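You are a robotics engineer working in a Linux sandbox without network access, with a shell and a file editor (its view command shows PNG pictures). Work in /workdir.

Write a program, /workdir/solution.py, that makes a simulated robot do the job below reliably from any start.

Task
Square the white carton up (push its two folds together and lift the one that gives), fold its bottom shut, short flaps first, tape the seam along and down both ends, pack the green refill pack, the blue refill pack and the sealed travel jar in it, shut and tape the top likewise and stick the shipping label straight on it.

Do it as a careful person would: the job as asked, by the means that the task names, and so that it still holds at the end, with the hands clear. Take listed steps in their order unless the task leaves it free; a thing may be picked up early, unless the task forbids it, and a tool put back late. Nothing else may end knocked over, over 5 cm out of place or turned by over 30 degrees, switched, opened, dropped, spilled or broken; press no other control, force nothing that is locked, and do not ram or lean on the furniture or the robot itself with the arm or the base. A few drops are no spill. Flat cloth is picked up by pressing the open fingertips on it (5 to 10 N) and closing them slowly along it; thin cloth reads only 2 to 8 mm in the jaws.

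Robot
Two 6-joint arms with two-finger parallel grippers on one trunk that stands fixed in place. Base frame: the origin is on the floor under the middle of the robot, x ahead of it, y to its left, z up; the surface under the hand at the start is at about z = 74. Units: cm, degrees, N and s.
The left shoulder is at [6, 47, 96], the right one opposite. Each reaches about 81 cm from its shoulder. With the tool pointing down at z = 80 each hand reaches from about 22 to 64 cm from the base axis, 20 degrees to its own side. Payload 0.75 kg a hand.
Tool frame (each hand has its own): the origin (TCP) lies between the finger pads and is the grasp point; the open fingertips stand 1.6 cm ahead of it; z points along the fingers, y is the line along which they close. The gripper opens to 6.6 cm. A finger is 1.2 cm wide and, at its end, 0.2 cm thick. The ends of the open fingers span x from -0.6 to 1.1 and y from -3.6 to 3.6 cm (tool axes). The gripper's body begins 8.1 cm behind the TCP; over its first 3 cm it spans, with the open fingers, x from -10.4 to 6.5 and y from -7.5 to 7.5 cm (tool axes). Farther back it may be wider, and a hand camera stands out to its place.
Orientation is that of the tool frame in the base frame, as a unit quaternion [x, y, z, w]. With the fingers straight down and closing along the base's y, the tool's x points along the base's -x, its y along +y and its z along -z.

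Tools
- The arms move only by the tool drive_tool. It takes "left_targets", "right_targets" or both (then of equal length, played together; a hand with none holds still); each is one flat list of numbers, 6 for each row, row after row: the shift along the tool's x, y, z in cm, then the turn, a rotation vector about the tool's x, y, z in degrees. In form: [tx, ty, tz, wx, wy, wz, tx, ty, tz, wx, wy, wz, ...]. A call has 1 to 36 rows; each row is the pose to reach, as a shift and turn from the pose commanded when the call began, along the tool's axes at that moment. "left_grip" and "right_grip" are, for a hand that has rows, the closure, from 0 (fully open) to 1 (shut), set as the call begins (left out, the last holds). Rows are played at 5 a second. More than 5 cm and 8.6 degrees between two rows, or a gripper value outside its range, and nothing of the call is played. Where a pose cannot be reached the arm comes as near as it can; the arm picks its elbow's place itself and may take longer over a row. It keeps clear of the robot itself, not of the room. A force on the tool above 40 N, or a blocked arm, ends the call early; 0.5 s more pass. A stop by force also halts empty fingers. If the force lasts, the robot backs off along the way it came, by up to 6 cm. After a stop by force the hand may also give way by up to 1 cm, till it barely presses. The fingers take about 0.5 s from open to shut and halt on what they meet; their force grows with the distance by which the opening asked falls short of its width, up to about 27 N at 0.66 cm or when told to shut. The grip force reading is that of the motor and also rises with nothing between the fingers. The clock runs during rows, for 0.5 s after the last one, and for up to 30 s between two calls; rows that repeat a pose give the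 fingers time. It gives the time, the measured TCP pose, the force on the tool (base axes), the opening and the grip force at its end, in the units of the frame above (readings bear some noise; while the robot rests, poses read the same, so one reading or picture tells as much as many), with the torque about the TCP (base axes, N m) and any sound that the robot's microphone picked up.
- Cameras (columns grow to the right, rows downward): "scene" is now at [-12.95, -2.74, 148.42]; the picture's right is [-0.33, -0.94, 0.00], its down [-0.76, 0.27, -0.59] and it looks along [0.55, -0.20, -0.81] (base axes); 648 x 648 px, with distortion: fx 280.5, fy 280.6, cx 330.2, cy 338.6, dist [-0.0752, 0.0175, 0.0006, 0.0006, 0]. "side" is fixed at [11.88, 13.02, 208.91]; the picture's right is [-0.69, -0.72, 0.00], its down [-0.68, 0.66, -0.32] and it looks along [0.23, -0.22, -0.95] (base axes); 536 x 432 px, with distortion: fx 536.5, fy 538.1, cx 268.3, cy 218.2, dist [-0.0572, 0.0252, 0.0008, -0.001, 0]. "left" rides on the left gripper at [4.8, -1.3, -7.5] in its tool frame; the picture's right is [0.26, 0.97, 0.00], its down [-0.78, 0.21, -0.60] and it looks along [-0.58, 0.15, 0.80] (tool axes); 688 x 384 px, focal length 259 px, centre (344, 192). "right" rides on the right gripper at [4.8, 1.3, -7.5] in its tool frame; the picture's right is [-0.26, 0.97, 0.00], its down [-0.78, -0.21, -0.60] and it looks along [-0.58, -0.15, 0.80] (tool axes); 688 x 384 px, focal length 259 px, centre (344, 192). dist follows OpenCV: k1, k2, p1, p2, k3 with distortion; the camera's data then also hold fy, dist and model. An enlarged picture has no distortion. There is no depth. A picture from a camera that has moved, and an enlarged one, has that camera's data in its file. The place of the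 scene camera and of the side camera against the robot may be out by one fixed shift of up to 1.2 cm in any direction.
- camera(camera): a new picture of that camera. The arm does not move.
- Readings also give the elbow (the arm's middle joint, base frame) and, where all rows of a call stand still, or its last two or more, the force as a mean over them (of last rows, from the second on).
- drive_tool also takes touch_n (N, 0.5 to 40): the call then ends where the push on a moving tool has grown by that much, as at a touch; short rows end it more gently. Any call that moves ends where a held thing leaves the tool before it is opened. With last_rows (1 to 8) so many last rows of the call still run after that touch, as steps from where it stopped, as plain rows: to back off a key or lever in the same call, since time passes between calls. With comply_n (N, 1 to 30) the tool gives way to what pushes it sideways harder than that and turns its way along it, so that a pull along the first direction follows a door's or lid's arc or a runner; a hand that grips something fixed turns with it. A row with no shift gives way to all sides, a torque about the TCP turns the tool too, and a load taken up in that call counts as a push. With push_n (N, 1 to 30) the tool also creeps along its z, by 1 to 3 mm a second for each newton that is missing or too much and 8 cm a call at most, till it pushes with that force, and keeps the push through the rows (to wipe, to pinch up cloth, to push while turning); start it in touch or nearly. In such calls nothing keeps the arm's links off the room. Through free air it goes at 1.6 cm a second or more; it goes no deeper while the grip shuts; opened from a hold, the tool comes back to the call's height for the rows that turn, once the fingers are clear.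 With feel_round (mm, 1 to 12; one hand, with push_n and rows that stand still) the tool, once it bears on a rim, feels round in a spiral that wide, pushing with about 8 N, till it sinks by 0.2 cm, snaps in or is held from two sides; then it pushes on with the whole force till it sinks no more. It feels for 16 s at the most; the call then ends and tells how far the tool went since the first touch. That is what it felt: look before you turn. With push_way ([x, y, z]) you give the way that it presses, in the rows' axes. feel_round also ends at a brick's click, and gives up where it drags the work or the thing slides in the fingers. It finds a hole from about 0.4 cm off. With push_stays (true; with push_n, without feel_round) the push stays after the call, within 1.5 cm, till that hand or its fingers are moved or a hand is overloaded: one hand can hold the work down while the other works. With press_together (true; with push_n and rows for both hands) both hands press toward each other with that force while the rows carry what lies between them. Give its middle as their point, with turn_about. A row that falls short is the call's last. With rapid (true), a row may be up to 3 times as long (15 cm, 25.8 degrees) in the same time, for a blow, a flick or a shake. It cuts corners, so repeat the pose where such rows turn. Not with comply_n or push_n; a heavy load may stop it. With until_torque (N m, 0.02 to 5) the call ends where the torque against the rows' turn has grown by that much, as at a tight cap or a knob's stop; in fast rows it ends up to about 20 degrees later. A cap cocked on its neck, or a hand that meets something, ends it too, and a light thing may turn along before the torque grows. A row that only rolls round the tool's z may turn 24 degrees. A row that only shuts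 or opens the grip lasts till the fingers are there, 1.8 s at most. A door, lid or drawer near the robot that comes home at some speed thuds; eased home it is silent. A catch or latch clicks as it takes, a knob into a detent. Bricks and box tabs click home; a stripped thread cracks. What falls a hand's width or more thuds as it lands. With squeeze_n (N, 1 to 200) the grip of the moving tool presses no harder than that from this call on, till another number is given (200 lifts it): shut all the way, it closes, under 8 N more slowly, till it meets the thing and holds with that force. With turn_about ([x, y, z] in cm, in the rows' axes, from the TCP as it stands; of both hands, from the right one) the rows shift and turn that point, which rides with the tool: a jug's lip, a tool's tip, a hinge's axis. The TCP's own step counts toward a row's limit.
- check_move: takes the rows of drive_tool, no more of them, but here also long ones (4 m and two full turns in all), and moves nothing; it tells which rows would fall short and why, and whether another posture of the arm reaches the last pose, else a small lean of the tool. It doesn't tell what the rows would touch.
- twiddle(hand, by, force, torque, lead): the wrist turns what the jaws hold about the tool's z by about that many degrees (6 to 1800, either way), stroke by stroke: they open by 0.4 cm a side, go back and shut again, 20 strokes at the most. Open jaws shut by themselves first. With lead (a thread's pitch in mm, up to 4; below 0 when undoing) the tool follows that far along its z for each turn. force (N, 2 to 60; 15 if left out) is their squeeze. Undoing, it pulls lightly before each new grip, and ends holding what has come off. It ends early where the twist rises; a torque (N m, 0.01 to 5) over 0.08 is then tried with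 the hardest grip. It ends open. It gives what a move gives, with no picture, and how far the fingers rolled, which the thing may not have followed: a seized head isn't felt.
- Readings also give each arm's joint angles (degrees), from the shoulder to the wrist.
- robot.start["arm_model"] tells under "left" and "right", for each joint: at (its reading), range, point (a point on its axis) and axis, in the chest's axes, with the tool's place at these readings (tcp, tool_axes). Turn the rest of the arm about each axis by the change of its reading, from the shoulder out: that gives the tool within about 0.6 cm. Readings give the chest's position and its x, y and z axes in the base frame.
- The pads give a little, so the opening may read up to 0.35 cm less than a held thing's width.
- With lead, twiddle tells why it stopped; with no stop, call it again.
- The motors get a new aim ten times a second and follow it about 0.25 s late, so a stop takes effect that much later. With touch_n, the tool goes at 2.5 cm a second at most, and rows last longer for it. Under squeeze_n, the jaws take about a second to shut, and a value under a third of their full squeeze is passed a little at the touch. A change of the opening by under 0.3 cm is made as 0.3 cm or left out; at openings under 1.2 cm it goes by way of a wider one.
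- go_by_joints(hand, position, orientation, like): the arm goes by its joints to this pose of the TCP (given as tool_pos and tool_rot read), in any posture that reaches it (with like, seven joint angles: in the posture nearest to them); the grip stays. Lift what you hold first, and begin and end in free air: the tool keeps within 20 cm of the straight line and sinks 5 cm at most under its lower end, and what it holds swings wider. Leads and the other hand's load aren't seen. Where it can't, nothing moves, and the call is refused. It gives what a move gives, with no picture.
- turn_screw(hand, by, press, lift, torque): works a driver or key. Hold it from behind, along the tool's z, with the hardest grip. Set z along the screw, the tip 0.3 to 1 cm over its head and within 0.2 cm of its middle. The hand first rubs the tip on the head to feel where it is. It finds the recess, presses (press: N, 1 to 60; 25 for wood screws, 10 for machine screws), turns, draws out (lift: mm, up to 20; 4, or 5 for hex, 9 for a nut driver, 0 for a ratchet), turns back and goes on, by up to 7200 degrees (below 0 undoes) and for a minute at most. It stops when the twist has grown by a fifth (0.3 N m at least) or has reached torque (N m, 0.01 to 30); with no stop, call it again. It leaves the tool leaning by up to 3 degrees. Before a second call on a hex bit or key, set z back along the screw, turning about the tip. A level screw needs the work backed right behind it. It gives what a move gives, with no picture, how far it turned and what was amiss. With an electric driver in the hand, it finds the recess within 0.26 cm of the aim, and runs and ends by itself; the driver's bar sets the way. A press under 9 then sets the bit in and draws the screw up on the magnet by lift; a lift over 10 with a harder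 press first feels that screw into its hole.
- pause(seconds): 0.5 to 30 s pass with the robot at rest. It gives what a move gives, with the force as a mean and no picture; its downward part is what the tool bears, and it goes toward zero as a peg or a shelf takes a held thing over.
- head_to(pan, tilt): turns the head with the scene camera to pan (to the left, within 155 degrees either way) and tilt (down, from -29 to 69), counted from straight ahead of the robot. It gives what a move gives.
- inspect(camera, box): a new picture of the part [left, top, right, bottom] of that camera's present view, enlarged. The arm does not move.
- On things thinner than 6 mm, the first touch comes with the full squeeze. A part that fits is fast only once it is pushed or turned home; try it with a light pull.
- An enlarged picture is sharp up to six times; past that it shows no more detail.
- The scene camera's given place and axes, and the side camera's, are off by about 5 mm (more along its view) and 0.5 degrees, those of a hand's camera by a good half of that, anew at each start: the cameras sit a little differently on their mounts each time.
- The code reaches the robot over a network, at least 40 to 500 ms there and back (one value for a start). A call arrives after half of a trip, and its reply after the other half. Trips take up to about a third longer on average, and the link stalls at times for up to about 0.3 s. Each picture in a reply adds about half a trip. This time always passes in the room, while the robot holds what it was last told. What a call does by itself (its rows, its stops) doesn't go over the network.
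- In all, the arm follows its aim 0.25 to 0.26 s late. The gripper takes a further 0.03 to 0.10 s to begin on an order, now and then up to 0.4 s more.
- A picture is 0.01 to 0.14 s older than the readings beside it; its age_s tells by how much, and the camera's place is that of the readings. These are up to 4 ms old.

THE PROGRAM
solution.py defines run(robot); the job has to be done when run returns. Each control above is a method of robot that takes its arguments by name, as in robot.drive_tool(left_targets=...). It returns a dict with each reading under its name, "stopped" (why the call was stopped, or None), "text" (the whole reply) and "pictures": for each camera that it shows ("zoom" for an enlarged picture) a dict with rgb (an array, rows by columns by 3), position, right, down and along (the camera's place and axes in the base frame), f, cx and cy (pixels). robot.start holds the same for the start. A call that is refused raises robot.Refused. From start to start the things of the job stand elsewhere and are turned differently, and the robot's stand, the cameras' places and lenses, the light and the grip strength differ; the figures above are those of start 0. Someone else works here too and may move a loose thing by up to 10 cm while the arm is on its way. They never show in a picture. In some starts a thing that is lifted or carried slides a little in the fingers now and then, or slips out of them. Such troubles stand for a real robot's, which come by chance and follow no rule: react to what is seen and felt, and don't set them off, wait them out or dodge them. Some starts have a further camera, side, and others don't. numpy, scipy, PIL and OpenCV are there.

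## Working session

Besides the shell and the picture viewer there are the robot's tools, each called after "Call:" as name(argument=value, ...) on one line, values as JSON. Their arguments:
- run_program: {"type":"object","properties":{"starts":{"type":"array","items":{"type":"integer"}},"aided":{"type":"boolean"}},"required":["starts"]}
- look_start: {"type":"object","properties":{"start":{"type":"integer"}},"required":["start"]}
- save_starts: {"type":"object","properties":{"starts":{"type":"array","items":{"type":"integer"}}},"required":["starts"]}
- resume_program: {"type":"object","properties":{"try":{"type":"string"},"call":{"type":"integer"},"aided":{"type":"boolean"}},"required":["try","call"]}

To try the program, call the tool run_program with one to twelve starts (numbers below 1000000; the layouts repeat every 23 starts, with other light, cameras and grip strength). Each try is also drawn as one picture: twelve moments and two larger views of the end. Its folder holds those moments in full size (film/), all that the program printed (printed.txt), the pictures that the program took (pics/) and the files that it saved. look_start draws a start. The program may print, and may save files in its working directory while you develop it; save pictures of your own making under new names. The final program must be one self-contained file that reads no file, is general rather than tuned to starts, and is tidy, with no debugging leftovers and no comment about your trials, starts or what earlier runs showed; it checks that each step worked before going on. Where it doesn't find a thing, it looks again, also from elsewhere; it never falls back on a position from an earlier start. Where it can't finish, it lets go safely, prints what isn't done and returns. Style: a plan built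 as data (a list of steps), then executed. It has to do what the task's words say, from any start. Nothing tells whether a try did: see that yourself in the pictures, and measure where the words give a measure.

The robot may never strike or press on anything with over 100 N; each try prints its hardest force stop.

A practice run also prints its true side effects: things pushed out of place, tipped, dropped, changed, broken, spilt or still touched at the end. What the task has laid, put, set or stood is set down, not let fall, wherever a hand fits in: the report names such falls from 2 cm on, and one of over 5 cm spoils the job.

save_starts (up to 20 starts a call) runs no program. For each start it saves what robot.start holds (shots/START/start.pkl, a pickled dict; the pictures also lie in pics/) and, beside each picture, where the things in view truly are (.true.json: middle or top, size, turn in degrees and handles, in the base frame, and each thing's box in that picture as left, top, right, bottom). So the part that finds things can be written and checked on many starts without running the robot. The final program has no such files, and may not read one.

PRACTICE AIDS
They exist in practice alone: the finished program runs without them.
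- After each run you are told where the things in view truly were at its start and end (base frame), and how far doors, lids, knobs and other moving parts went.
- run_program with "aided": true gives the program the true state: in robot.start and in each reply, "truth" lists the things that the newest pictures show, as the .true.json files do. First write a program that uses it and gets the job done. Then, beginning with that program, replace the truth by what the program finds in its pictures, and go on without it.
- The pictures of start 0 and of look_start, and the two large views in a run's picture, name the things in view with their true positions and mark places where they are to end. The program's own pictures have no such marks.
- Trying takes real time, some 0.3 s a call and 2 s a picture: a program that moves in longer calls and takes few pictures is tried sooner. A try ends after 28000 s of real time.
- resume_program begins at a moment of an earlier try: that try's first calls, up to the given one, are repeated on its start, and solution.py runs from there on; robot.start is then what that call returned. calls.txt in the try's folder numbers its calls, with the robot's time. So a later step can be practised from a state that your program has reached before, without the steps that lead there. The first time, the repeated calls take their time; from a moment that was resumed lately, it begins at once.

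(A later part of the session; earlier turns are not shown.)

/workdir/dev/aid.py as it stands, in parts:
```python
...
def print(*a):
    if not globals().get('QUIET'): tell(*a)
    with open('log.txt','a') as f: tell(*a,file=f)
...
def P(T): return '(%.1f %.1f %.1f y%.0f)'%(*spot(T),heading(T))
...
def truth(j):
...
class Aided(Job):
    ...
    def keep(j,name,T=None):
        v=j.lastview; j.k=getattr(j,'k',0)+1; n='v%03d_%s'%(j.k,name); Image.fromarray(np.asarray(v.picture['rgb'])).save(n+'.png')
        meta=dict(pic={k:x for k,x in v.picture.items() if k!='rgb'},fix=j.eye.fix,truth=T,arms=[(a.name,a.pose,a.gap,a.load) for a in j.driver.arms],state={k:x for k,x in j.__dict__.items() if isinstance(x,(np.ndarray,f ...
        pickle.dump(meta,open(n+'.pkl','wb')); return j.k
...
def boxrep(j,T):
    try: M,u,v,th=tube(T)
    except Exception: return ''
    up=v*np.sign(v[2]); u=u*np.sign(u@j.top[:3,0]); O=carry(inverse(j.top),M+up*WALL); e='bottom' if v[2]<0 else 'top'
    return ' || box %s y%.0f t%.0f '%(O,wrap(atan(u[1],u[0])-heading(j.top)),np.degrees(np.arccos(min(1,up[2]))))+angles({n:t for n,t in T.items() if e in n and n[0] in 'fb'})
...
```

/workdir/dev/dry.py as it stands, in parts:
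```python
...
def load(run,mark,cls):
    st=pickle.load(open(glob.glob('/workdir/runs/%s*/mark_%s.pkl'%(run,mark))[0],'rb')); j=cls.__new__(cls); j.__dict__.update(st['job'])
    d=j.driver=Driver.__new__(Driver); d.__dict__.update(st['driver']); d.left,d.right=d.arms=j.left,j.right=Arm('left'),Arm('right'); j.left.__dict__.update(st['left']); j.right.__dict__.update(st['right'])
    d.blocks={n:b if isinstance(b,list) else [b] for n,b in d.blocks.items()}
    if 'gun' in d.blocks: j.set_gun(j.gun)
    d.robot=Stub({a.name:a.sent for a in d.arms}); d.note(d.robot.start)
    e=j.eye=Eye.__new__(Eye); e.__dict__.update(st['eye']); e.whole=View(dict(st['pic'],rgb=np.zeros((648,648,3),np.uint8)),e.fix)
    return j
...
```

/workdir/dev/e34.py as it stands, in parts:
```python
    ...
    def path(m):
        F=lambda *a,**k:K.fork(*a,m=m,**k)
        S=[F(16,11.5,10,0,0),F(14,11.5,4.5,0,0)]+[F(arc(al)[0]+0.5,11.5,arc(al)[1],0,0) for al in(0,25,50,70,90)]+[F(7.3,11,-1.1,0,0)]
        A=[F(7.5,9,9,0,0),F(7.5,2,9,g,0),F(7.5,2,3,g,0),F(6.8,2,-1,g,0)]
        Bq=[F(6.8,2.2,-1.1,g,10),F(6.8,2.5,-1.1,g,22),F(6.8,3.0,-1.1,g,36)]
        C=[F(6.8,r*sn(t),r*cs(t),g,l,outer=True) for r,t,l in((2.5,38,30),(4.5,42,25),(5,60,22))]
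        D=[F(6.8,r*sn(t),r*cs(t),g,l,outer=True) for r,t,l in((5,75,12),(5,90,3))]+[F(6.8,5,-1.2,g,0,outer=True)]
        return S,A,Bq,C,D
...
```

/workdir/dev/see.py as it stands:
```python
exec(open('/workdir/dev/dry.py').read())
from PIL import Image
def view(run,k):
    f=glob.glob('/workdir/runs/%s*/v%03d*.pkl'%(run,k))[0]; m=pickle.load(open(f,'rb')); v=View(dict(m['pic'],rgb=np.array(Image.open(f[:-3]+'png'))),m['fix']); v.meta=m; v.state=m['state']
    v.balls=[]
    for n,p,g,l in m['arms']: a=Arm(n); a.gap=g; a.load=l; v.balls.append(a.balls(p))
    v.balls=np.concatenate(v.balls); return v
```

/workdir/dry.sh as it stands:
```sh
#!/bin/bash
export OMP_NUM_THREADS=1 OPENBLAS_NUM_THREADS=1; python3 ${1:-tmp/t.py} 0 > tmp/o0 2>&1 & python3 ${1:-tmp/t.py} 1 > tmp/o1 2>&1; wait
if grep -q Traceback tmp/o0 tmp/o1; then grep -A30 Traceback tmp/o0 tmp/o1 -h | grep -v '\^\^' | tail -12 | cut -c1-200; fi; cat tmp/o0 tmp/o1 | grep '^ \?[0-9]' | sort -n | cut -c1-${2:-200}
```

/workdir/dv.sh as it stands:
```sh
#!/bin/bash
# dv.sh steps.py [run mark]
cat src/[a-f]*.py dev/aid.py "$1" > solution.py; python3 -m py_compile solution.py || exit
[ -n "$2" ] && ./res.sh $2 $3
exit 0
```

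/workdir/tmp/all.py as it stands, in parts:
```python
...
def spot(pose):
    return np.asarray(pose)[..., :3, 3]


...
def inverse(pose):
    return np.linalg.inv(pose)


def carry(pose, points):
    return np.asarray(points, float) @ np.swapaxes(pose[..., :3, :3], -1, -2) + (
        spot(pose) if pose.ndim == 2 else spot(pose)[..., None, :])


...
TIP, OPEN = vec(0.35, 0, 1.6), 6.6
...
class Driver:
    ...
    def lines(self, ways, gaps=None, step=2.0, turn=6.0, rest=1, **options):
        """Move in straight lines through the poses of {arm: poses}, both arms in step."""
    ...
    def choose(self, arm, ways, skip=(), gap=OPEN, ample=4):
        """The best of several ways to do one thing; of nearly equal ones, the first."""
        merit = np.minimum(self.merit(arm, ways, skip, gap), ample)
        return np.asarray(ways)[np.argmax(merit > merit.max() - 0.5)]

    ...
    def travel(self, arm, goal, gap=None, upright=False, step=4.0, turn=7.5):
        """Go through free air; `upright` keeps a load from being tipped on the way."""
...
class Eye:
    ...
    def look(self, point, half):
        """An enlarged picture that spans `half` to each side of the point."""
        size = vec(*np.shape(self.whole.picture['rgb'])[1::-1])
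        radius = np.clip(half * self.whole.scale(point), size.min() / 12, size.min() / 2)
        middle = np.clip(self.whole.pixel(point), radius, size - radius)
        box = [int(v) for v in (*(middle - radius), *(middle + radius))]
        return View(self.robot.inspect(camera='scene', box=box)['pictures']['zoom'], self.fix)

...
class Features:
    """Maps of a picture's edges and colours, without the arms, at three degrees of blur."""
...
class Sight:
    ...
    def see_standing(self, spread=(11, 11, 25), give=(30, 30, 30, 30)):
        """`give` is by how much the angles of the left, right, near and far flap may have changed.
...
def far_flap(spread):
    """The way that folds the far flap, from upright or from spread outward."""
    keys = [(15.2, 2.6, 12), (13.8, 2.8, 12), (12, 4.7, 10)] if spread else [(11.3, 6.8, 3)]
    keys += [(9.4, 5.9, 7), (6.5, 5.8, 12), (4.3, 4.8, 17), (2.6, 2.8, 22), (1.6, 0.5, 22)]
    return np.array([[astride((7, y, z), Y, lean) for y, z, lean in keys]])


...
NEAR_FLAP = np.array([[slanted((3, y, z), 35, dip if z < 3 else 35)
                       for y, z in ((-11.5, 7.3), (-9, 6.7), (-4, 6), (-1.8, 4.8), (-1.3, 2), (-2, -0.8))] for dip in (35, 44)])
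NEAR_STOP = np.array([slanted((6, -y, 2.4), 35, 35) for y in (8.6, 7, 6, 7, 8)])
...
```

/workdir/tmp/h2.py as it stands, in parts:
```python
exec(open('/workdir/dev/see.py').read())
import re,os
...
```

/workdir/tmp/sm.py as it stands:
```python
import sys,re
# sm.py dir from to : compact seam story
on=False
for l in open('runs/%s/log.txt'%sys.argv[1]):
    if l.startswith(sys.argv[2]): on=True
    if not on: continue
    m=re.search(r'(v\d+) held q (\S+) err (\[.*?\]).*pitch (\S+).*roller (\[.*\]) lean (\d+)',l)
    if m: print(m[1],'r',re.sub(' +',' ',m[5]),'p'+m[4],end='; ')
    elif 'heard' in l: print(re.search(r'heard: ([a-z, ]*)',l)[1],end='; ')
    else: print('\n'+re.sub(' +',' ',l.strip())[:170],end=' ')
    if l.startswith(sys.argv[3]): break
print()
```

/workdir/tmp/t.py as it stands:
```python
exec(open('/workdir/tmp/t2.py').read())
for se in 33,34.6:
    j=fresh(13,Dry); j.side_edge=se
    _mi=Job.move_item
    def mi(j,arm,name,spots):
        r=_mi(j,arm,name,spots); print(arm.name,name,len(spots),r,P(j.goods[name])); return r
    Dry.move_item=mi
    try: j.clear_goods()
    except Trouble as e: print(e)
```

View /workdir/tmp/m.png

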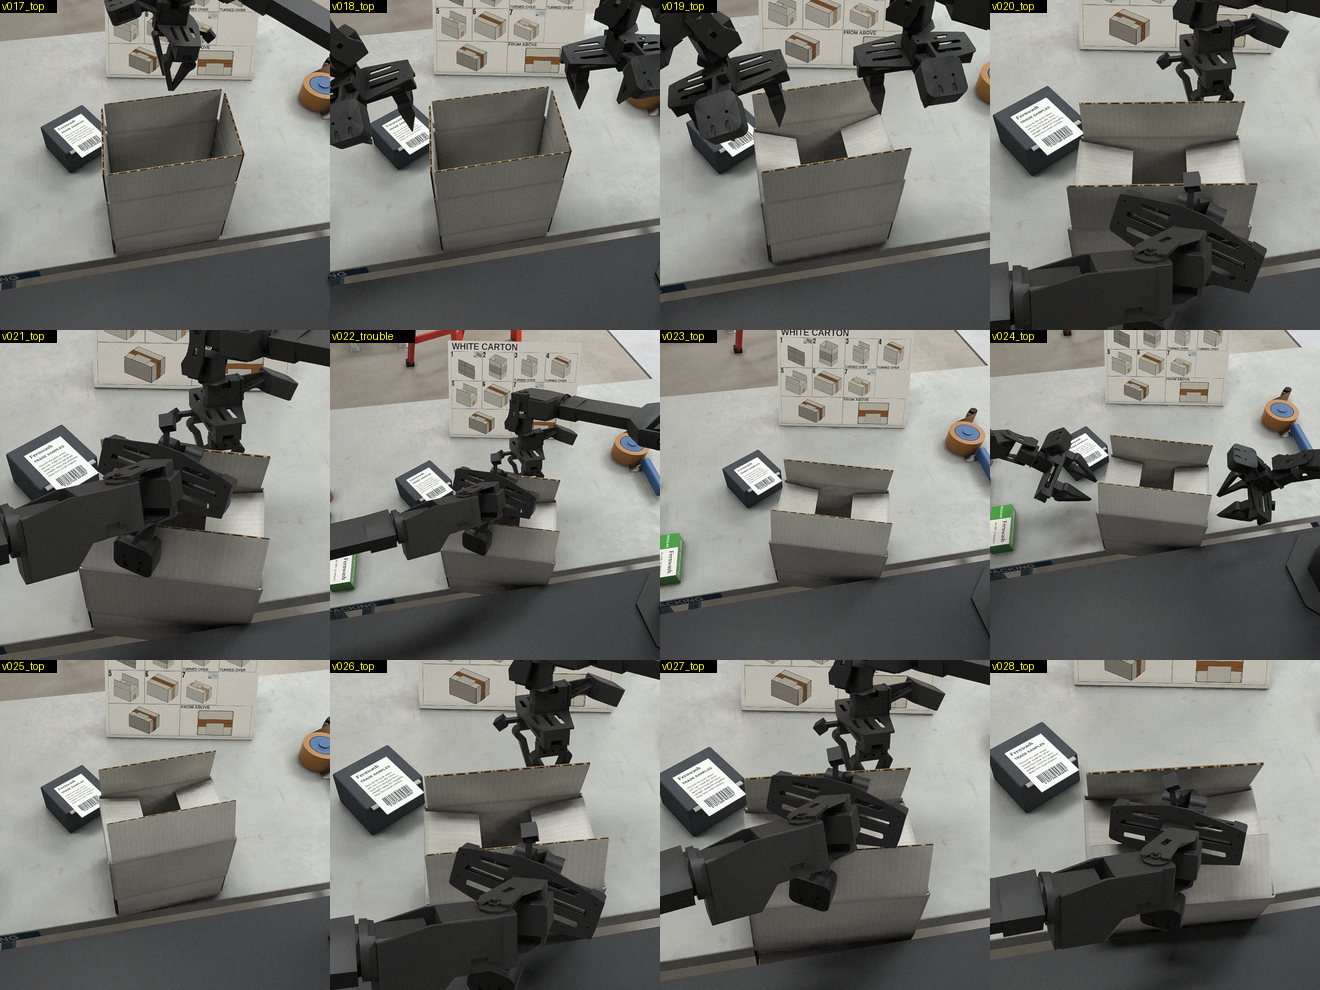

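```bash
cd /workdir && python3 tmp/sm.py 155_start1218 '#5 ' 'Not done' | cut -c1-420 | head -75; sed -n 180,192p runs/155_start1202/calls.txt | cut -c1-200
```

```text
#5 stand_up done: call 172 t=350 cpu 6 margin 0.9 rss 362 
v18 top (32.4 -12.9 93.7 y-90) sh 85 [ 5. -0. 1. -0.] q 0.60 true (32.8 -13.1 y-89) z 93.6 tilt 0 sh 84 bbf=-1 fbf=0 lbf=0 rbf=0 
v19 top (33.3 -12.7 93.7 y-90) sh 90 [ 96. 109. 1. -0.] q 0.66 true (33.6 -12.9 y-89) z 93.6 tilt 0 sh 88 bbf=-1 fbf=0 lbf=100 rbf=104 
#6 fold_short_flaps done: call 184 t=386 cpu 4 margin 0.9 rss 362 
v20 top (32.5 -13.2 93.7 y-96) sh 90 [ 96. 109. 5. 84.] q 0.59 true (32.7 -13.2 y-92) z 93.6 tilt 0 sh 87 bbf=90 fbf=1 lbf=100 rbf=104 
v21 top (32.3 -13.0 93.7 y-91) sh 90 [ 96. 109. 51. 84.] q 0.64 true (32.6 -13.2 y-92) z 93.6 tilt 0 sh 88 bbf=90 fbf=47 lbf=100 rbf=104 
v22 top (32.3 -13.0 93.7 y-91) sh 90 [ 96. 109. 88. 84.] q 0.58 true (32.6 -13.2 y-92) z 93.6 tilt 0 sh 88 bbf=90 fbf=88 lbf=100 rbf=106 
#7 shut_long_flaps done: call 204 t=440 cpu 5 margin 0.9 rss 362 
v23 hand gun (64.3 -53.2 76.9 y6) -> (64.7 -53.7 76.9 y6) q 0.93 true (64.3 -54.1 76.9 y5) v24 r [20. 5.8 4.3] p11; v25 r [19.7 0.7 3.5] p25; 
#8 take_gun done: call 223 t=480 cpu 4 margin 0.9 rss 362 v26 r [-14.8 -0. 0.1] p25; v27 r [-14.8 0.5 -4.1] p25; v28 r [-13.3 0.5 -5.6] p25; v29 r [-13.1 0. -6.9] p25; v30 r [-13.6 0.3 -5.3] p25; v31 r [-13.3 -0.3 -7.6] p25; 
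TROUBLE 9 reach_wall () Trouble('the roller does not get to its place') [('reach_wall', 1939), ('centre_roller', 1929)] call 240 
at l tip [ 34.6 -17.1 94.2] err [ 0.7 -0.5 0.4] F [ 0.7 0.6 16.5] w 0.0 ease 2.5 
at r tip [ 32.3 -0.4 108.7] err [-0. 0.4 -1.8] F [ 8.5 19.8 3.7] w 2.18 ease 2.8 
Could not shut and tape the bottom: the roller does not get to its place. v33 r [-8.4 -3.3 2.9] p25; 
withdrawn right 
withdrawn left 
v34 taped (31.4 -12.7 93.7 y-92) q 0.45 -10.5 
v35 seam (31.3 -13.0 93.7 y-93) q 0.62 laid -10.5 || box [0.3 0.4 0. ] y1 t2 bbf=53 fbf=91 
#7 shut_long_flaps done: call 265 t=571 cpu 3 margin 0.9 rss 373 
v36 hand gun (63.5 -53.6 76.9 y6) -> (64.1 -53.6 76.9 y8) q 0.95 true (63.5 -54.5 76.9 y5) v37 r [19.8 6.4 4.1] p11; v38 r [19.5 0.7 3.6] p24; 
#8 take_gun done: call 284 t=611 cpu 4 margin 0.9 rss 373 v39 r [-14.6 -0.2 0. ] p24; v40 r [-14.8 0.2 -4.1] p24; v41 r [-13.6 0.3 -5.8] p24; 
#9 reach_wall done: call 292 t=625 cpu 2 margin 0.9 rss 373 rip; v42 r [-11.8 0.5 -5.1] p24; v43 r [-11.7 0.3 -5. ] p24; v44 r [-11.6 0.1 -3.9] p24; rip; v45 r [-11.5 0. -1.9] p24; rip; v46 r [-8.2 0.3 1.4] p26; 
#10 tape_left_wall done: call 309 t=646 cpu 4 margin 0.9 rss 373 
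v47 seam (31.4 -12.9 93.7 y-93) q 0.60 laid -10.5 || box [ 0.4 0.4 -0. ] y1 t1 bbf=46 fbf=93 v48 r [-8. 0.4 1.1] p27; 
v49 seam (31.4 -12.8 93.7 y-91) q 0.62 laid -10.5 || box [ 0.3 0.6 -0. ] y-1 t0 bbf=44 fbf=93 v50 r [-8.2 0.9 1.1] p27; 
v51 seam (31.9 -12.9 93.7 y-91) q 0.49 laid -5.5 || box [ 0.2 0.2 -0. ] y-2 t0 bbf=40 fbf=92 v52 r [-3.9 0.5 1.2] p26; snap; 
v53 seam (31.1 -13.1 93.7 y-93) q 0.54 laid -10.5 || box [ 0.4 0.5 -0. ] y0 t2 bbf=36 fbf=92 v54 r [1.9 0.9 1.1] p26; v55 r [-8.7 0.5 2.8] p26; v56 r [-8.6 0.7 1.3] p26; 
v57 seam (31.6 -12.8 93.7 y-92) q 0.57 laid -10.5 || box [ 0.3 0.5 -0. ] y-0 t0 bbf=42 fbf=91 v58 r [-8.7 0.2 1.3] p25; 
v59 seam (31.5 -12.9 93.7 y-92) q 0.58 laid -10.5 || box [0.3 0.4 0. ] y-0 t0 bbf=42 fbf=91 v60 r [-3.3 0.2 1.3] p25; v61 r [-8.4 0.1 2.3] p26; v62 r [-9. 0.6 1.3] p26; 
v63 seam (31.6 -12.8 93.7 y-92) q 0.58 laid -10.5 || box [ 0.3 0.5 -0. ] y-0 t0 bbf=42 fbf=91 v64 r [-8.6 0.4 1.3] p24; 
v65 seam (31.7 -12.8 93.7 y-92) q 0.55 laid -10.5 || box [ 0.3 0.3 -0. ] y-0 t0 bbf=41 fbf=91 v66 r [-3.4 0.2 1.2] p24; v67 r [-8.1 -0.3 2.5] p25; v68 r [-8.3 0.3 2.7] p25; v69 r [-8.3 0.6 1.3] p26; 
v70 seam (31.6 -12.7 93.7 y-92) q 0.60 laid -10.5 || box [ 0.3 0.4 -0. ] y-1 t0 bbf=42 fbf=91 v71 r [-8.6 0.8 1.3] p24; 
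v72 seam (31.6 -12.7 93.7 y-92) q 0.46 laid -10.5 || box [ 0.3 0.4 -0. ] y-1 t0 bbf=40 fbf=91 v73 r [-3.1 0.5 1.2] p23; v74 r [-8. 0.1 2.3] p24; v75 r [-8.5 0.2 1.3] p24; 
v76 seam (31.6 -12.7 93.7 y-92) q 0.57 laid -10.5 || box [ 0.3 0.4 -0. ] y-0 t0 bbf=42 fbf=91 v77 r [-8.9 0.4 1.3] p24; 
v78 seam (31.6 -12.8 93.7 y-92) q 0.58 laid -10.5 || box [ 0.3 0.4 -0. ] y-0 t0 bbf=42 fbf=91 v79 r [-3.3 0.4 1.3] p24; v80 r [-8.1 0. 2.2] p25; v81 r [-8.4 0.3 1.3] p25; 
v82 seam (31.6 -12.7 93.7 y-92) q 0.59 laid -10.5 || box [ 0.3 0.4 -0. ] y-0 t0 bbf=42 fbf=91 v83 r [-8.8 0.7 1.3] p23; 
v84 seam (31.7 -12.8 93.7 y-92) q 0.58 laid -10.5 || box [ 0.3 0.4 -0. ] y-0 t0 bbf=42 fbf=91 v85 r [-3.2 0.3 1.3] p24; v86 r [-8.3 -0.2 2.4] p25; v87 r [-8.5 -0. 1.4] p26; 
TROUBLE 11 tape_top () Trouble('the tape does not take on the seam') [('tape_top', 2016)] call 442 
at l tip [ 13.4 -14.8 106.8] err [-0.3 0.2 1.8] F [-1. -0.7 0.2] w 0.0 ease 3.3 
at r tip [ 31. -10.9 116.3] err [-0.2 -0.4 0.4] F [ 2.7 5.5 14.7] w 2.26 ease 8.9 
Could not shut and tape the bottom: the tape does not take on the seam. v89 r [-5.6 -0.3 8.5] p24; 
withdrawn right 
withdrawn left 
v90 taped (31.7 -12.8 93.7 y-92) q 0.05 -10.5 
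v91 top (39.7 -14.7 93.7 y-105) sh 90 [ 90. 90. 114. 120.] q 0.30 
v92 taped (39.7 -14.7 93.7 y-105) q 0.05 -10.5 || box [ 0.6 6.3 -11.8] y-2 t90 btf=1 ftf=1 
v93 top (39.6 -15.1 93.7 y-107) sh 90 [ 90. 90. 117. 118.] q 0.28 true (45.6 -16.9 y-106) z 81.8 tilt 90 sh 87 btf=1 ftf=1 ltf=0 rtf=1 
v94 taped (33.3 -13.0 93.7 y-90) q 0.10 -10.5 
v95 top (33.8 -13.1 93.7 y-90) sh 90 [ 90. 90. 118. 120.] q 0.25 
v96 seam (33.7 -12.9 93.7 y-90) q 0.52 laid -10.5 || box [ 0.7 6.2 -11.8] y0 t90 btf=1 ftf=1 
TROUBLE 7 shut_long_flaps () Trouble('the long flaps are not shut') [('shut_long_flaps', 1813)] call 489 
at l tip [ 34.9 -16.2 90.1] err [-0.1 0. -1.2] F [ 0.1 -1.1 3.9] w 0.0 ease 2.8 
at r tip [ 21.6 -70. 106.7] err [-0.1 -0. 0.3] F [ 4.9 -7.7 5. ] w 4.95 ease 8.1 
Could not shut and tape the bottom: the long flaps are not shut. 
withdrawn right 
withdrawn left 
v98 taped (33.7 -12.9 93.7 y-90) q 0.21 -10.5 
v99 top (33.7 -13.1 93.7 y-90) sh 90 [ 90. 90. 117. 116.] q 0.27 
v100 seam (33.7 -13.0 93.7 y-90) q 0.52 laid -10.5 || box [ 0.6 6.2 -11.8] y0 t90 btf=1 ftf=1 
TROUBLE 7 shut_long_flaps () Trouble('the long flaps are not shut') [('shut_long_flaps', 1813)] call 508 
at l tip [ 35.8 -17.2 90.1] err [ 0.3 -0.4 0.3] F [-2.2 8.3 13.5] w 0.0 ease 2.1 
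at r tip [ 21.5 -70.2 106.7] err [-0.1 -0.2 0.3] F [ 4.1 -7.3 5.8] w 4.95 ease 8.2 
Could not shut and tape the bottom: the long flaps are not shut. 
withdrawn right 
withdrawn left 
v102 taped (33.7 -13.0 93.7 y-90) q 0.21 -10.5 
v103 top (41.0 -13.2 93.7 y-91) sh 90 [90. 90. 84. 98.] q 0.33 
Not done: shut and tape the bottom; turn it over; spread its far flap; pack the green refill pack; pack the blue refill pack; pack the travel jar; fold the short flaps of 
180 399.6 s drive_tool
181 401.1 s drive_tool
182 404.2 s drive_tool
183 404.4 s inspect
184 410.4 s drive_tool
185 418.4 s drive_tool
186 419.5 s drive_tool
187 424.8 s drive_tool
188 427.7 s drive_tool
189 429.5 s drive_tool
190 429.6 s inspect
191 432.8 s drive_tool
192 440.7 s drive_tool
```

```bash
cd /workdir && cat res.sh && cat > dev/s2.py <<'EOF'
LOUD=()
def farfold(j):
    driver,left,right=j.driver,j.left,j.right
    far = driver.choose(right, j.top @ far_flap(j.spread), ['carton'])
    driver.travel(left, j.top @ NEAR_FLAP[0, 0], 0)
    driver.travel(right, far[0], OPEN)
    stop = j.top @ NEAR_STOP[[0] * (len(far) - 6) + [0, 1, 2, 3, 4]]
    def rp(k):
        T=truth(j); j.lastview=j.eye.look(spot(j.top),24); n=j.keep('far',T)
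        print(k,n,*['%s tip %s err %s F %s'%(a.name[0],carry(inverse(j.top)@a.pose,TIP),(spot(a.pose)-spot(a.aim))@j.top[:3,:3],a.force@j.top[:3,:3]) for a in driver.arms],boxrep(j,T))
    rp('start')
    for k in range(len(stop)):
        driver.lines({left: stop[k], right: far[k+1]}, step=0.9); rp(k)
STEPS=[('x',)]*6+[('farfold',)]
EOF
./dv.sh dev/s2.py 155_start1202 6
```

```text
#!/bin/bash
# res.sh run mark [offset]: embed a saved state
python3 - "$1" "$2" "${3:-0}" <<'P'
import sys,base64,pickle,glob
f=glob.glob('/workdir/runs/%s*/mark_%s.pkl'%(sys.argv[1],sys.argv[2]))[0]; d=pickle.load(open(f,'rb')); d['n']+=int(sys.argv[3])
open('/workdir/solution.py','a').write('\nRESUME=%r\n'%base64.b64encode(pickle.dumps(d)).decode()); print(f.split('/')[-2],'call',d['n'])
P
155_start1202 call 183
```

Call:
resume_program(try="155_start1202", call=183, aided=true)

```text
start 1202: the program ran to its end; ended at 432 s after 26 calls; force stops 0; side effects: order box back bottom is still touched; order box front bottom is still touched; picture: runs/156_start1202/film.png
truly, at the start (base frame, cm): refill pack middle [32.7, -15.0, 76.0], turned -104.0 degrees; white carton inside top [48.2, -18.2, 81.8], turned -92.0 degrees; refill pack middle [31.2, -0.3, 76.0], turned -91.0 degrees; sealed travel jar middle [32.5, 17.5, 79.1], turned 90.0 degrees; shipping label middle [52.8, 2.6, 81.5], turned -59.0 degrees; label feeder middle [55.0, 3.9, 77.7], turned -59.0 degrees; white carton front bottom flap middle [43.7, -18.0, 74.2], turned to 0.0 degrees (shut 90.0, open 0.0); white carton back bottom flap middle [43.1, -33.0, 75.1], turned to 0.0 degrees (shut 90.0, open 0.0); white carton left bottom flap middle [44.3, -14.5, 74.8], turned to 0.0 degrees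 (shut 90.0, open 0.0); white carton back wall middle [53.0, -33.4, 75.1], turned to 178.0 degrees (shut 90.0, open 0.0); white carton left wall middle [53.8, -14.9, 74.8], turned to 2.0 degrees (shut 90.0, open 0.0); white carton left top flap middle [63.3, -15.3, 74.8], turned to 0.0 degrees (shut 90.0, open 0.0); white carton front top flap middle [63.5, -18.9, 74.2], turned to 0.0 degrees (shut 90.0, open 0.0); white carton back top flap middle [62.9, -33.8, 75.1], turned to 0.0 degrees (shut 90.0, open 0.0)
truly, at the end (base frame, cm): white carton middle [23.7, -12.8, 87.2], turned -92.0 degrees; refill pack middle [34.6, 25.5, 76.0], turned -180.0 degrees; white carton inside top [31.3, -13.0, 92.9], turned -92.0 degrees; refill pack middle [47.7, 33.6, 76.0], turned 0.0 degrees; sealed travel jar middle [59.8, 33.7, 79.1], turned 90.0 degrees; shipping label middle [52.8, 2.6, 81.5], turned -59.0 degrees; white carton front bottom flap middle [23.8, -12.8, 97.1], turned to 5.7 degrees (shut 90.0, open 0.0); white carton back bottom flap middle [35.2, -13.8, 94.6], turned to 75.2 degrees (shut 90.0, open 0.0); white carton right bottom flap middle [31.2, -20.8, 92.1], turned to 104.6 degrees (shut 90.0, open 0.0); white carton back wall middle [39.1, -13.9, 87.6], turned to 92.7 degrees (shut 90.0, open 0.0); white carton right wall middle [31.1, -24.5, 87.4], turned to 87.3 degrees (shut 90.0, open 0.0); white carton left bottom flap middle [31.3, -5.9, 92.4], turned to 100.9 degrees (shut 90.0, open 0.0); white carton back top flap middle [39.3, -13.9, 77.8], turned to -0.4 degrees (shut 90.0, open 0.0); white carton right top flap middle [31.3, -24.5, 77.9], turned to -0.0 degrees (shut 90.0, open 0.0); white carton front top flap middle [24.0, -12.8, 77.4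], turned to 0.4 degrees (shut 90.0, open 0.0); white carton left wall middle [31.7, -2.1, 87.4], turned to 87.4 degrees (shut 90.0, open 0.0)
truly, parts that move: white carton front bottom flap turns from 90 (shut) to 0 (open) degrees: 0 at the start, 0 to 6.7 on the way, 5.7 at the end; white carton back bottom flap turns from 90 (shut) to 0 (open) degrees: 0 at the start, -6.1 to 75.2 on the way, 75.2 at the end; white carton left bottom flap turns from 90 (shut) to 0 (open) degrees: 0 at the start, 0 to 172 on the way, 100.9 at the end; white carton back wall turns from 90 (shut) to 0 (open) degrees: 178 at the start, 45 to 178 on the way, 92.7 at the end; white carton left wall turns from 90 (shut) to 0 (open) degrees: 2 at the start, 2 to 135 on the way, 87.4 at the end; white carton left top flap turns from 90 (shut) to 0 (open) degrees: 0 at the start, 0 to 0 on the way, 0 at the end; white carton front top flap turns from 90 (shut) to 0 (open) degrees: 0 at the start, 0 to 2.3 on the way, 0.4 at the end; white carton back top flap turns from 90 (shut) to 0 (open) degrees: 0 at the start, -1.3 to 0.5 on the way, -0.4 at the end
start 20 l tip [  3.1 -11.8   7.2] err [ 0.1 -0.3 -0.1] F [0.5 0.6 1.5] r tip [ 7.1 14.5  6.7] err [ 0.1 -0.1  0.1] F [ 4.6 -7.5 -2.2]  || box [-0.1  0.5 -0. ] y2 t0 bbf=-1 fbf=0
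0 21 l tip [ 5.7 -8.6  2.1] err [-0.3 -0.  -0.3] F [-18.7  -0.9  -1.1] r tip [ 7.  12.8  4.8] err [-0.   0.1 -0.6] F [-5.6 10.6  1.2]  || box [-0.1  0.5 -0. ] y2 t0 bbf=-1 fbf=0
1 22 l tip [ 6.1 -8.4  2.1] err [ 0.1 -1.4 -0.2] F [-13.6  -3.7   0.4] r tip [ 7.3 10.5  4.1] err [ 0.3  0.7 -1. ] F [-8.4 18.1  2.9]  || box [0.1 0.1 0. ] y0 t1 bbf=7 fbf=1
2 23 l tip [ 6.6 -9.   2.1] err [ 0.6 -3.  -0.3] F [-19.   -7.2   0.4] r tip [7.6 8.6 3.5] err [ 0.6  1.1 -0.3] F [-5.4 16.2  4.7]  || box [ 0.2 -0.6  0.1] y-0 t0 bbf=17 fbf=4
3 24 l tip [  7.  -10.5   2. ] err [ 0.9 -3.4 -0.4] F [ 4.  -6.2  1.5] r tip [7.8 6.7 1.8] err [0.8 1.  0.2] F [-6.5 19.8  9.1]  || box [ 0.5 -2.1 -0.3] y-1 t2 bbf=27 fbf=6
4 25 l tip [  6.7 -10.4   2. ] err [ 0.7 -2.4 -0.4] F [-2.  -4.2  0.7] r tip [ 7.7  5.4 -0.4] err [0.7 0.7 0.4] F [-3.8 11.2 10.2]  || box [ 0.5 -2.  -0.3] y-1 t2 bbf=75 fbf=5
#7 farfold done: call 209 t=432 cpu 3 margin 0.9 rss 104
```

```bash
cd /workdir && python3 tmp/sm.py 155_start1206 '#16 ' '#21 ' | cut -c1-200 | grep -v "^v.. \(green\|blue\|jar\)" | head -50; grep -h "stuck" runs/155_*/log.txt | cut -c1-120; cat > tmp/f1.py <<'EOF'
exec(open('/workdir/dev/see.py').read())
import re,os
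part=int(sys.argv[1]); runs=sorted(glob.glob('/workdir/runs/15[45]_start*'))[part::2]
class J(Sight):
    def __init__(s): pass
    def features(s,point,half=None,hand=None,masked=True): return Features(s.v,point,s.v.balls,s.white)
class D: pass
for r in runs:
    L=open(r+'/log.txt').read().split('\n')
    for i,l in enumerate(L):
        jobs=[]
        if 'fold_short_flaps done' in l and ' top ' in L[i+1] and 'true' in L[i+1]: jobs.append(('far',L[i+1],(6,6,20),(0,0,20,90)))
        if 'shut_long_flaps done' in l and ' top ' in L[i-1]: jobs.append(('end',L[i-1],(3,3,10),(0,0,0,55)))
        for tag,ll,sp,gv in jobs:
            k=int(re.search(r'v(\d+)',ll)[1]); v=view(os.path.basename(r),k); j=J(); j.driver=D(); j.driver.blocks={}; j.v=v; j.__dict__.update({n:v.state[n] for n in('white','top','shear','flaps')}); j.flaps=j.flaps.copy(); j.flaps[3]=88; old=j.top
            if tag=='far':
                k0=max(int(os.path.basename(f)[1:4]) for f in glob.glob(r+'/v*_top.pkl') if int(os.path.basename(f)[1:4])<k); old=j.top=pickle.load(open(r+'/v%03d_top.pkl'%k0,'rb'))['state']['top']
            try: j.see_standing(sp,gv)
            except Trouble: pass
            print(r[-4:],tag,k,P(j.top),j.flaps[2:].round(),'q %.2f'%j.quality,'| was',re.sub(' +',' ',ll[ll.index('('):]).replace('sh 90','')[:130].split(' z ')[0],flush=True)
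EOF
./dry.sh tmp/f1.py 170 > tmp/f1.out; wc -l tmp/f1.out; python3 - <<'EOF'
import re
for l in open('/workdir/tmp/f1.out'):
    a=float(re.search(r'\[\s*(\S+)\s+(\S+)\]',l)[2]); q=float(re.search(r'q (\S+)',l)[1])
    if a<80 or a>100 or q<0.42: print(l,end='')
EOF
```

```text
#16 spread_flap done: call 401 t=1025 cpu 7 margin 0.7 rss 364 
v74 hand green pack (47.5 37.8 76.0 y-1) -> (47.5 37.8 76.0 y-1) q 0.83 
[409 drive_tool] row 5 (left hand): the held thing left the tool; the commanded pose is [] 
TROUBLE 17 pack ('green pack', -1) Trouble('the green pack has slipped out of the hand') [('travel', 450), ('play', 2504), ('play', 320)] call 409 
at l tip [42.4 30.3 86.4] err [0. 0. 0.] F [ 1.3 -1.6 0.8] w 0.0 ease 10.6 
at r tip [ 21.9 -70.1 106.4] err [ 0.2 -0.2 -0. ] F [-0.6 1.1 -0.9] w 2.5 ease 8.3 
Could not pack the green refill pack: the green pack has slipped out of the hand. 
withdrawn right 
moved green pack (47.5 37.8 76.0 y-1) (45.1 33.2 76.0 y-5) 
withdrawn left 
v76 top (29.4 1.3 86.3 y-85) sh 90 [ 2. -0. -5. -34.] q 0.40 
v77 hand green pack (45.1 33.2 76.0 y-5) -> (45.7 33.4 76.0 y-6) q 0.83 
v78 top (29.4 1.3 86.3 y-85) sh 90 [ 2. -0. -5. -34.] q 0.36 true (28.9 0.9 y-86) z 86.2 tilt 0 sh 88 btf=0 ftf=-46 ltf=0 rtf=0 
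lowered in 4 calls, off [ 0.2 -0. -0.1] aside [0. 0. 0.] F [-4.1 4.9 14.1] 
#17 pack done: call 441 t=1112 cpu 6 margin 0.7 rss 364 
v80 hand blue pack (27.3 31.0 76.0 y111) -> (27.2 32.3 76.0 y110) q 0.87 
v81 top (29.4 1.4 86.3 y-84) sh 90 [ 2. -0. -5. -34.] q 0.31 true (28.9 1.0 y-86) z 86.2 tilt 0 sh 88 btf=0 ftf=-46 ltf=-1 rtf=0 
lowered in 3 calls, off [0.3 0.3 0.1] aside [ 0. -0. -0.] F [-3.2 7.7 14.4] 
#18 pack done: call 463 t=1164 cpu 7 margin 0.7 rss 364 
v83 top (29.4 1.3 86.3 y-84) sh 90 [ 2. -0. -5. -34.] q 0.36 true (29.1 0.9 y-86) z 86.2 tilt 0 sh 88 btf=0 ftf=-46 ltf=-1 rtf=0 
v86 hand jar (59.4 37.9 79.1 y0) -> (59.4 37.9 79.1 y0) q 0.94 
v87 top (29.5 1.3 86.3 y-84) sh 90 [ 2. -0. -5. -34.] q 0.35 true (29.1 0.9 y-86) z 86.2 tilt 0 sh 88 btf=0 ftf=-46 ltf=-1 rtf=0 
lowered in 3 calls, off [ 0.1 0.3 -0.1] aside [0. 0. 0.] F [-2. 2.8 11. ] 
#19 pack done: call 494 t=1228 cpu 11 margin 0.7 rss 364 
v89 top (29.5 1.4 86.3 y-85) sh 90 [ 1. -1. -5. -34.] q 0.38 true (29.1 0.9 y-86) z 86.2 tilt 0 sh 88 btf=0 ftf=-46 ltf=-1 rtf=0 
v90 top (33.0 -12.7 86.3 y-90) sh 90 [ 83. 95. -2. -34.] q 0.52 true (32.6 -13.0 y-92) z 86.2 tilt 0 sh 88 btf=0 ftf=-46 ltf=97 rtf=97 
v91 top (32.9 -12.6 86.3 y-91) sh 90 [ 86. 92. -2. -34.] q 0.44 true (32.6 -13.0 y-92) z 86.2 tilt 0 sh 88 btf=0 ftf=-46 ltf=97 rtf=97 
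v92 top (33.2 -12.8 86.3 y-90) sh 90 [ 94. 95. -1. -34.] q 0.51 true (33.0 -13.2 y-92) z 86.2 tilt 0 sh 88 btf=0 ftf=-46 ltf=98 rtf=98 
#20 fold_short_flaps done: call 519 t=1309 cpu 9 margin 0.3 rss 364 
v93 top (33.0 -13.3 86.3 y-94) sh 90 [94. 95. -0. 92.] q 0.60 true (32.6 -13.2 y-94) z 86.2 tilt 0 sh 88 btf=1 ftf=90 ltf=98 rtf=98 
v94 top (32.8 -13.3 86.3 y-94) sh 90 [94. 95. 53. 92.] q 0.61 true (32.6 -13.2 y-94) z 86.2 tilt 0 sh 88 btf=46 ftf=90 ltf=98 rtf=98 
[534 drive_tool] ["left hand out of reach, approached as far as the arm can: row 8 (row 8: the arm would meet the robot's body; s"] 
[535 drive_tool] row 4 (left hand): the arm was blocked (hand on something outside); th [] 
[536 drive_tool] row 1 (left hand): the arm was blocked (hand on something outside); th [] 
TROUBLE 21 shut_long_flaps () Trouble('the right arm was stopped on its way') [('shut_long_flaps', 1806), ('park', 460), ('travel', 452)] call 536 
at l tip [ 34.8 -18.1 86.9] err [ 0. -0.1 -0. ] F [-0.8 6.1 16.2] w 0.0 ease 1.4 
at r tip [ 37.3 -21. 87.1] err [ 0. 0. -0.] F [-1.8 -1. -0.5] w 6.58 ease 10.2 
Could not shut and tape the top: the right arm was stopped on its way. 
[540 drive_tool] row 3 (left hand): the arm was blocked (hand on something outside); th [] 
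WITHDRAW right Trouble('the right arm was stopped on its way') [('withdraw', 2367), ('park', 460), ('travel', 452)] 
withdrawn left 
withdrawn right 
v96 taped (32.8 -13.3 86.3 y-94) q 0.10 -10.5 
v97 top (32.7 -12.5 86.3 y-95) sh 90 [94. 95. 47. 54.] q 0.55 
v98 top (32.7 -12.6 86.3 y-94) sh 90 [94. 95. 47. 54.] q 0.53 true (32.4 -13.0 y-95) z 86.2 tilt 0 sh 88 btf=49 ftf=53 ltf=98 rtf=98 
v99 top (37.0 -12.9 86.3 y-91) sh 90 [94. 95. 47. 54.] q 0.53 
v100 top (36.5 -13.2 86.3 y-93) sh 90 [94. 95. 50. 78.] q 0.63 true (36.3 -13.3 y-93) z 86.2 tilt 0 sh 88 btf=48 ftf=90 ltf=97 rtf=97 
v101 top (36.6 -12.9 86.3 y-91) sh 90 [94. 95. 35. 78.] q 0.47 true (36.3 -13.3 y-93) z 86.2 tilt 0 sh 88 btf=51 ftf=90 ltf=97 rtf=97 
v102 top (36.1 -13.1 86.3 y-90) sh 90 [94. 95. 88. 78.] q 0.40 true (36.2 -13.4 y-93) z 86.2 tilt 0 sh 88 btf=88 ftf=91 ltf=106 rtf=97 
   v139 stuck (0.5 2.9 0.3 y-1) q 0.94 true [0.2 2.6 0.2] yaw 0.2 tilt 1 z [86.4, 86.5]
   v133 stuck (-0.2 2.9 0.3 y-1) q 0.92 true [-0.3  2.6  0.2] yaw 0.2 tilt 1 z [86.4, 86.5]
   v133 stuck (0.0 2.9 0.3 y-1) q 0.88 true [-0.2  3.1  0.2] yaw -0.7 tilt 1 z [86.4, 86.5]
   v141 stuck (0.0 2.7 0.3 y-1) q 0.89 true [-0.1  2.5  0.2] yaw -0.8 tilt 1 z [86.4, 86.5]
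   v154 stuck (0.2 2.9 0.3 y0) q 0.90 true [0.6 2.8 0.2] yaw -0.4 tilt 1 z [86.4, 86.5]
   v149 stuck (0.1 2.7 0.3 y-1) q 0.85 true [0.4 2.6 0.2] yaw -1.5 tilt 1 z [86.4, 86.5]
   v128 stuck (0.3 2.5 0.3 y-0) q 0.89 true [0.1 3.  0.2] yaw -1.0 tilt 1 z [86.4, 86.5]
   v135 stuck (0.2 2.8 0.3 y-1) q 0.88 true [0.2 2.5 0.2] yaw -1.1 tilt 1 z [86.4, 86.5]
75 tmp/f1.out
1176 end 23 (28.3 -13.1 93.7 y-89) [88. 79.] q 0.66 | was (28.3 -13.5 93.7 y-90)  [94. 95. 88. 92.] q 0.64 true (28.6 -13.4 y-89)
1176 far 21 (28.3 -13.1 93.7 y-91) [ 9. 78.] q 0.57 | was (28.2 -13.1 93.7 y-91)  [94. 95. 5. 92.] q 0.49 true (28.7 -13.3 y-89)
1190 end 88 (36.3 -16.3 86.3 y-98) [88. 42.] q 0.40 | was (35.8 -16.0 86.3 y-96)  [92. 96. 88. 91.] q 0.52 true (36.0 -15.8 y-97)
1191 end 90 (31.7 -11.8 86.3 y-96) [88. 40.] q 0.53 | was (31.4 -11.5 86.3 y-94)  [103. 95. 88. 95.] q 0.58 true (31.1 -11.4 y-96)
1194 end 87 (35.2 -14.7 86.3 y-100) [88. 42.] q 0.39 | was (35.3 -14.4 86.3 y-98)  [94. 95. 88. 90.] q 0.42 true (35.5 -14.2 y-99)
1194 far 20 (36.7 -15.0 93.7 y-99) [-12.  84.] q 0.35 | was (35.1 -14.6 93.7 y-99)  [103. 111. 1. 92.] q 0.42 true (35.3 -14.4 y-95)
1196 end 94 (32.1 -11.8 86.3 y-95) [88. 39.] q 0.46 | was (31.9 -11.6 86.3 y-94)  [94. 93. 88. 89.] q 0.58 true (31.6 -11.4 y-94)
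1198 end 83 (33.1 -13.3 86.3 y-95) [88. 40.] q 0.44 | was (33.2 -13.1 86.3 y-94)  [97. 95. 88. 91.] q 0.51 true (32.5 -12.9 y-94)
1198 far 19 (29.1 -13.2 93.7 y-91) [16. 79.] q 0.61 | was (29.3 -13.3 93.7 y-93)  [106. 104. 4. 97.] q 0.48 true (28.6 -13.1 y-89)
1200 far 18 (29.3 -12.8 93.7 y-91) [ 7. 78.] q 0.59 | was (29.3 -12.9 93.7 y-92)  [105. 107. 6. 92.] q 0.53 true (29.4 -12.8 y-89)
1202 far 20 (34.9 -12.5 93.7 y-101) [  1. 103.] q 0.33 | was (34.9 -12.4 93.7 y-100)  [108. 113. 5. 92.] q 0.34 true (28.7 -12.2 y-99)
1206 end 102 (36.5 -13.3 86.3 y-94) [88. 42.] q 0.43 | was (36.1 -13.1 86.3 y-90)  [94. 95. 88. 78.] q 0.40 true (36.2 -13.4 y-93)
```

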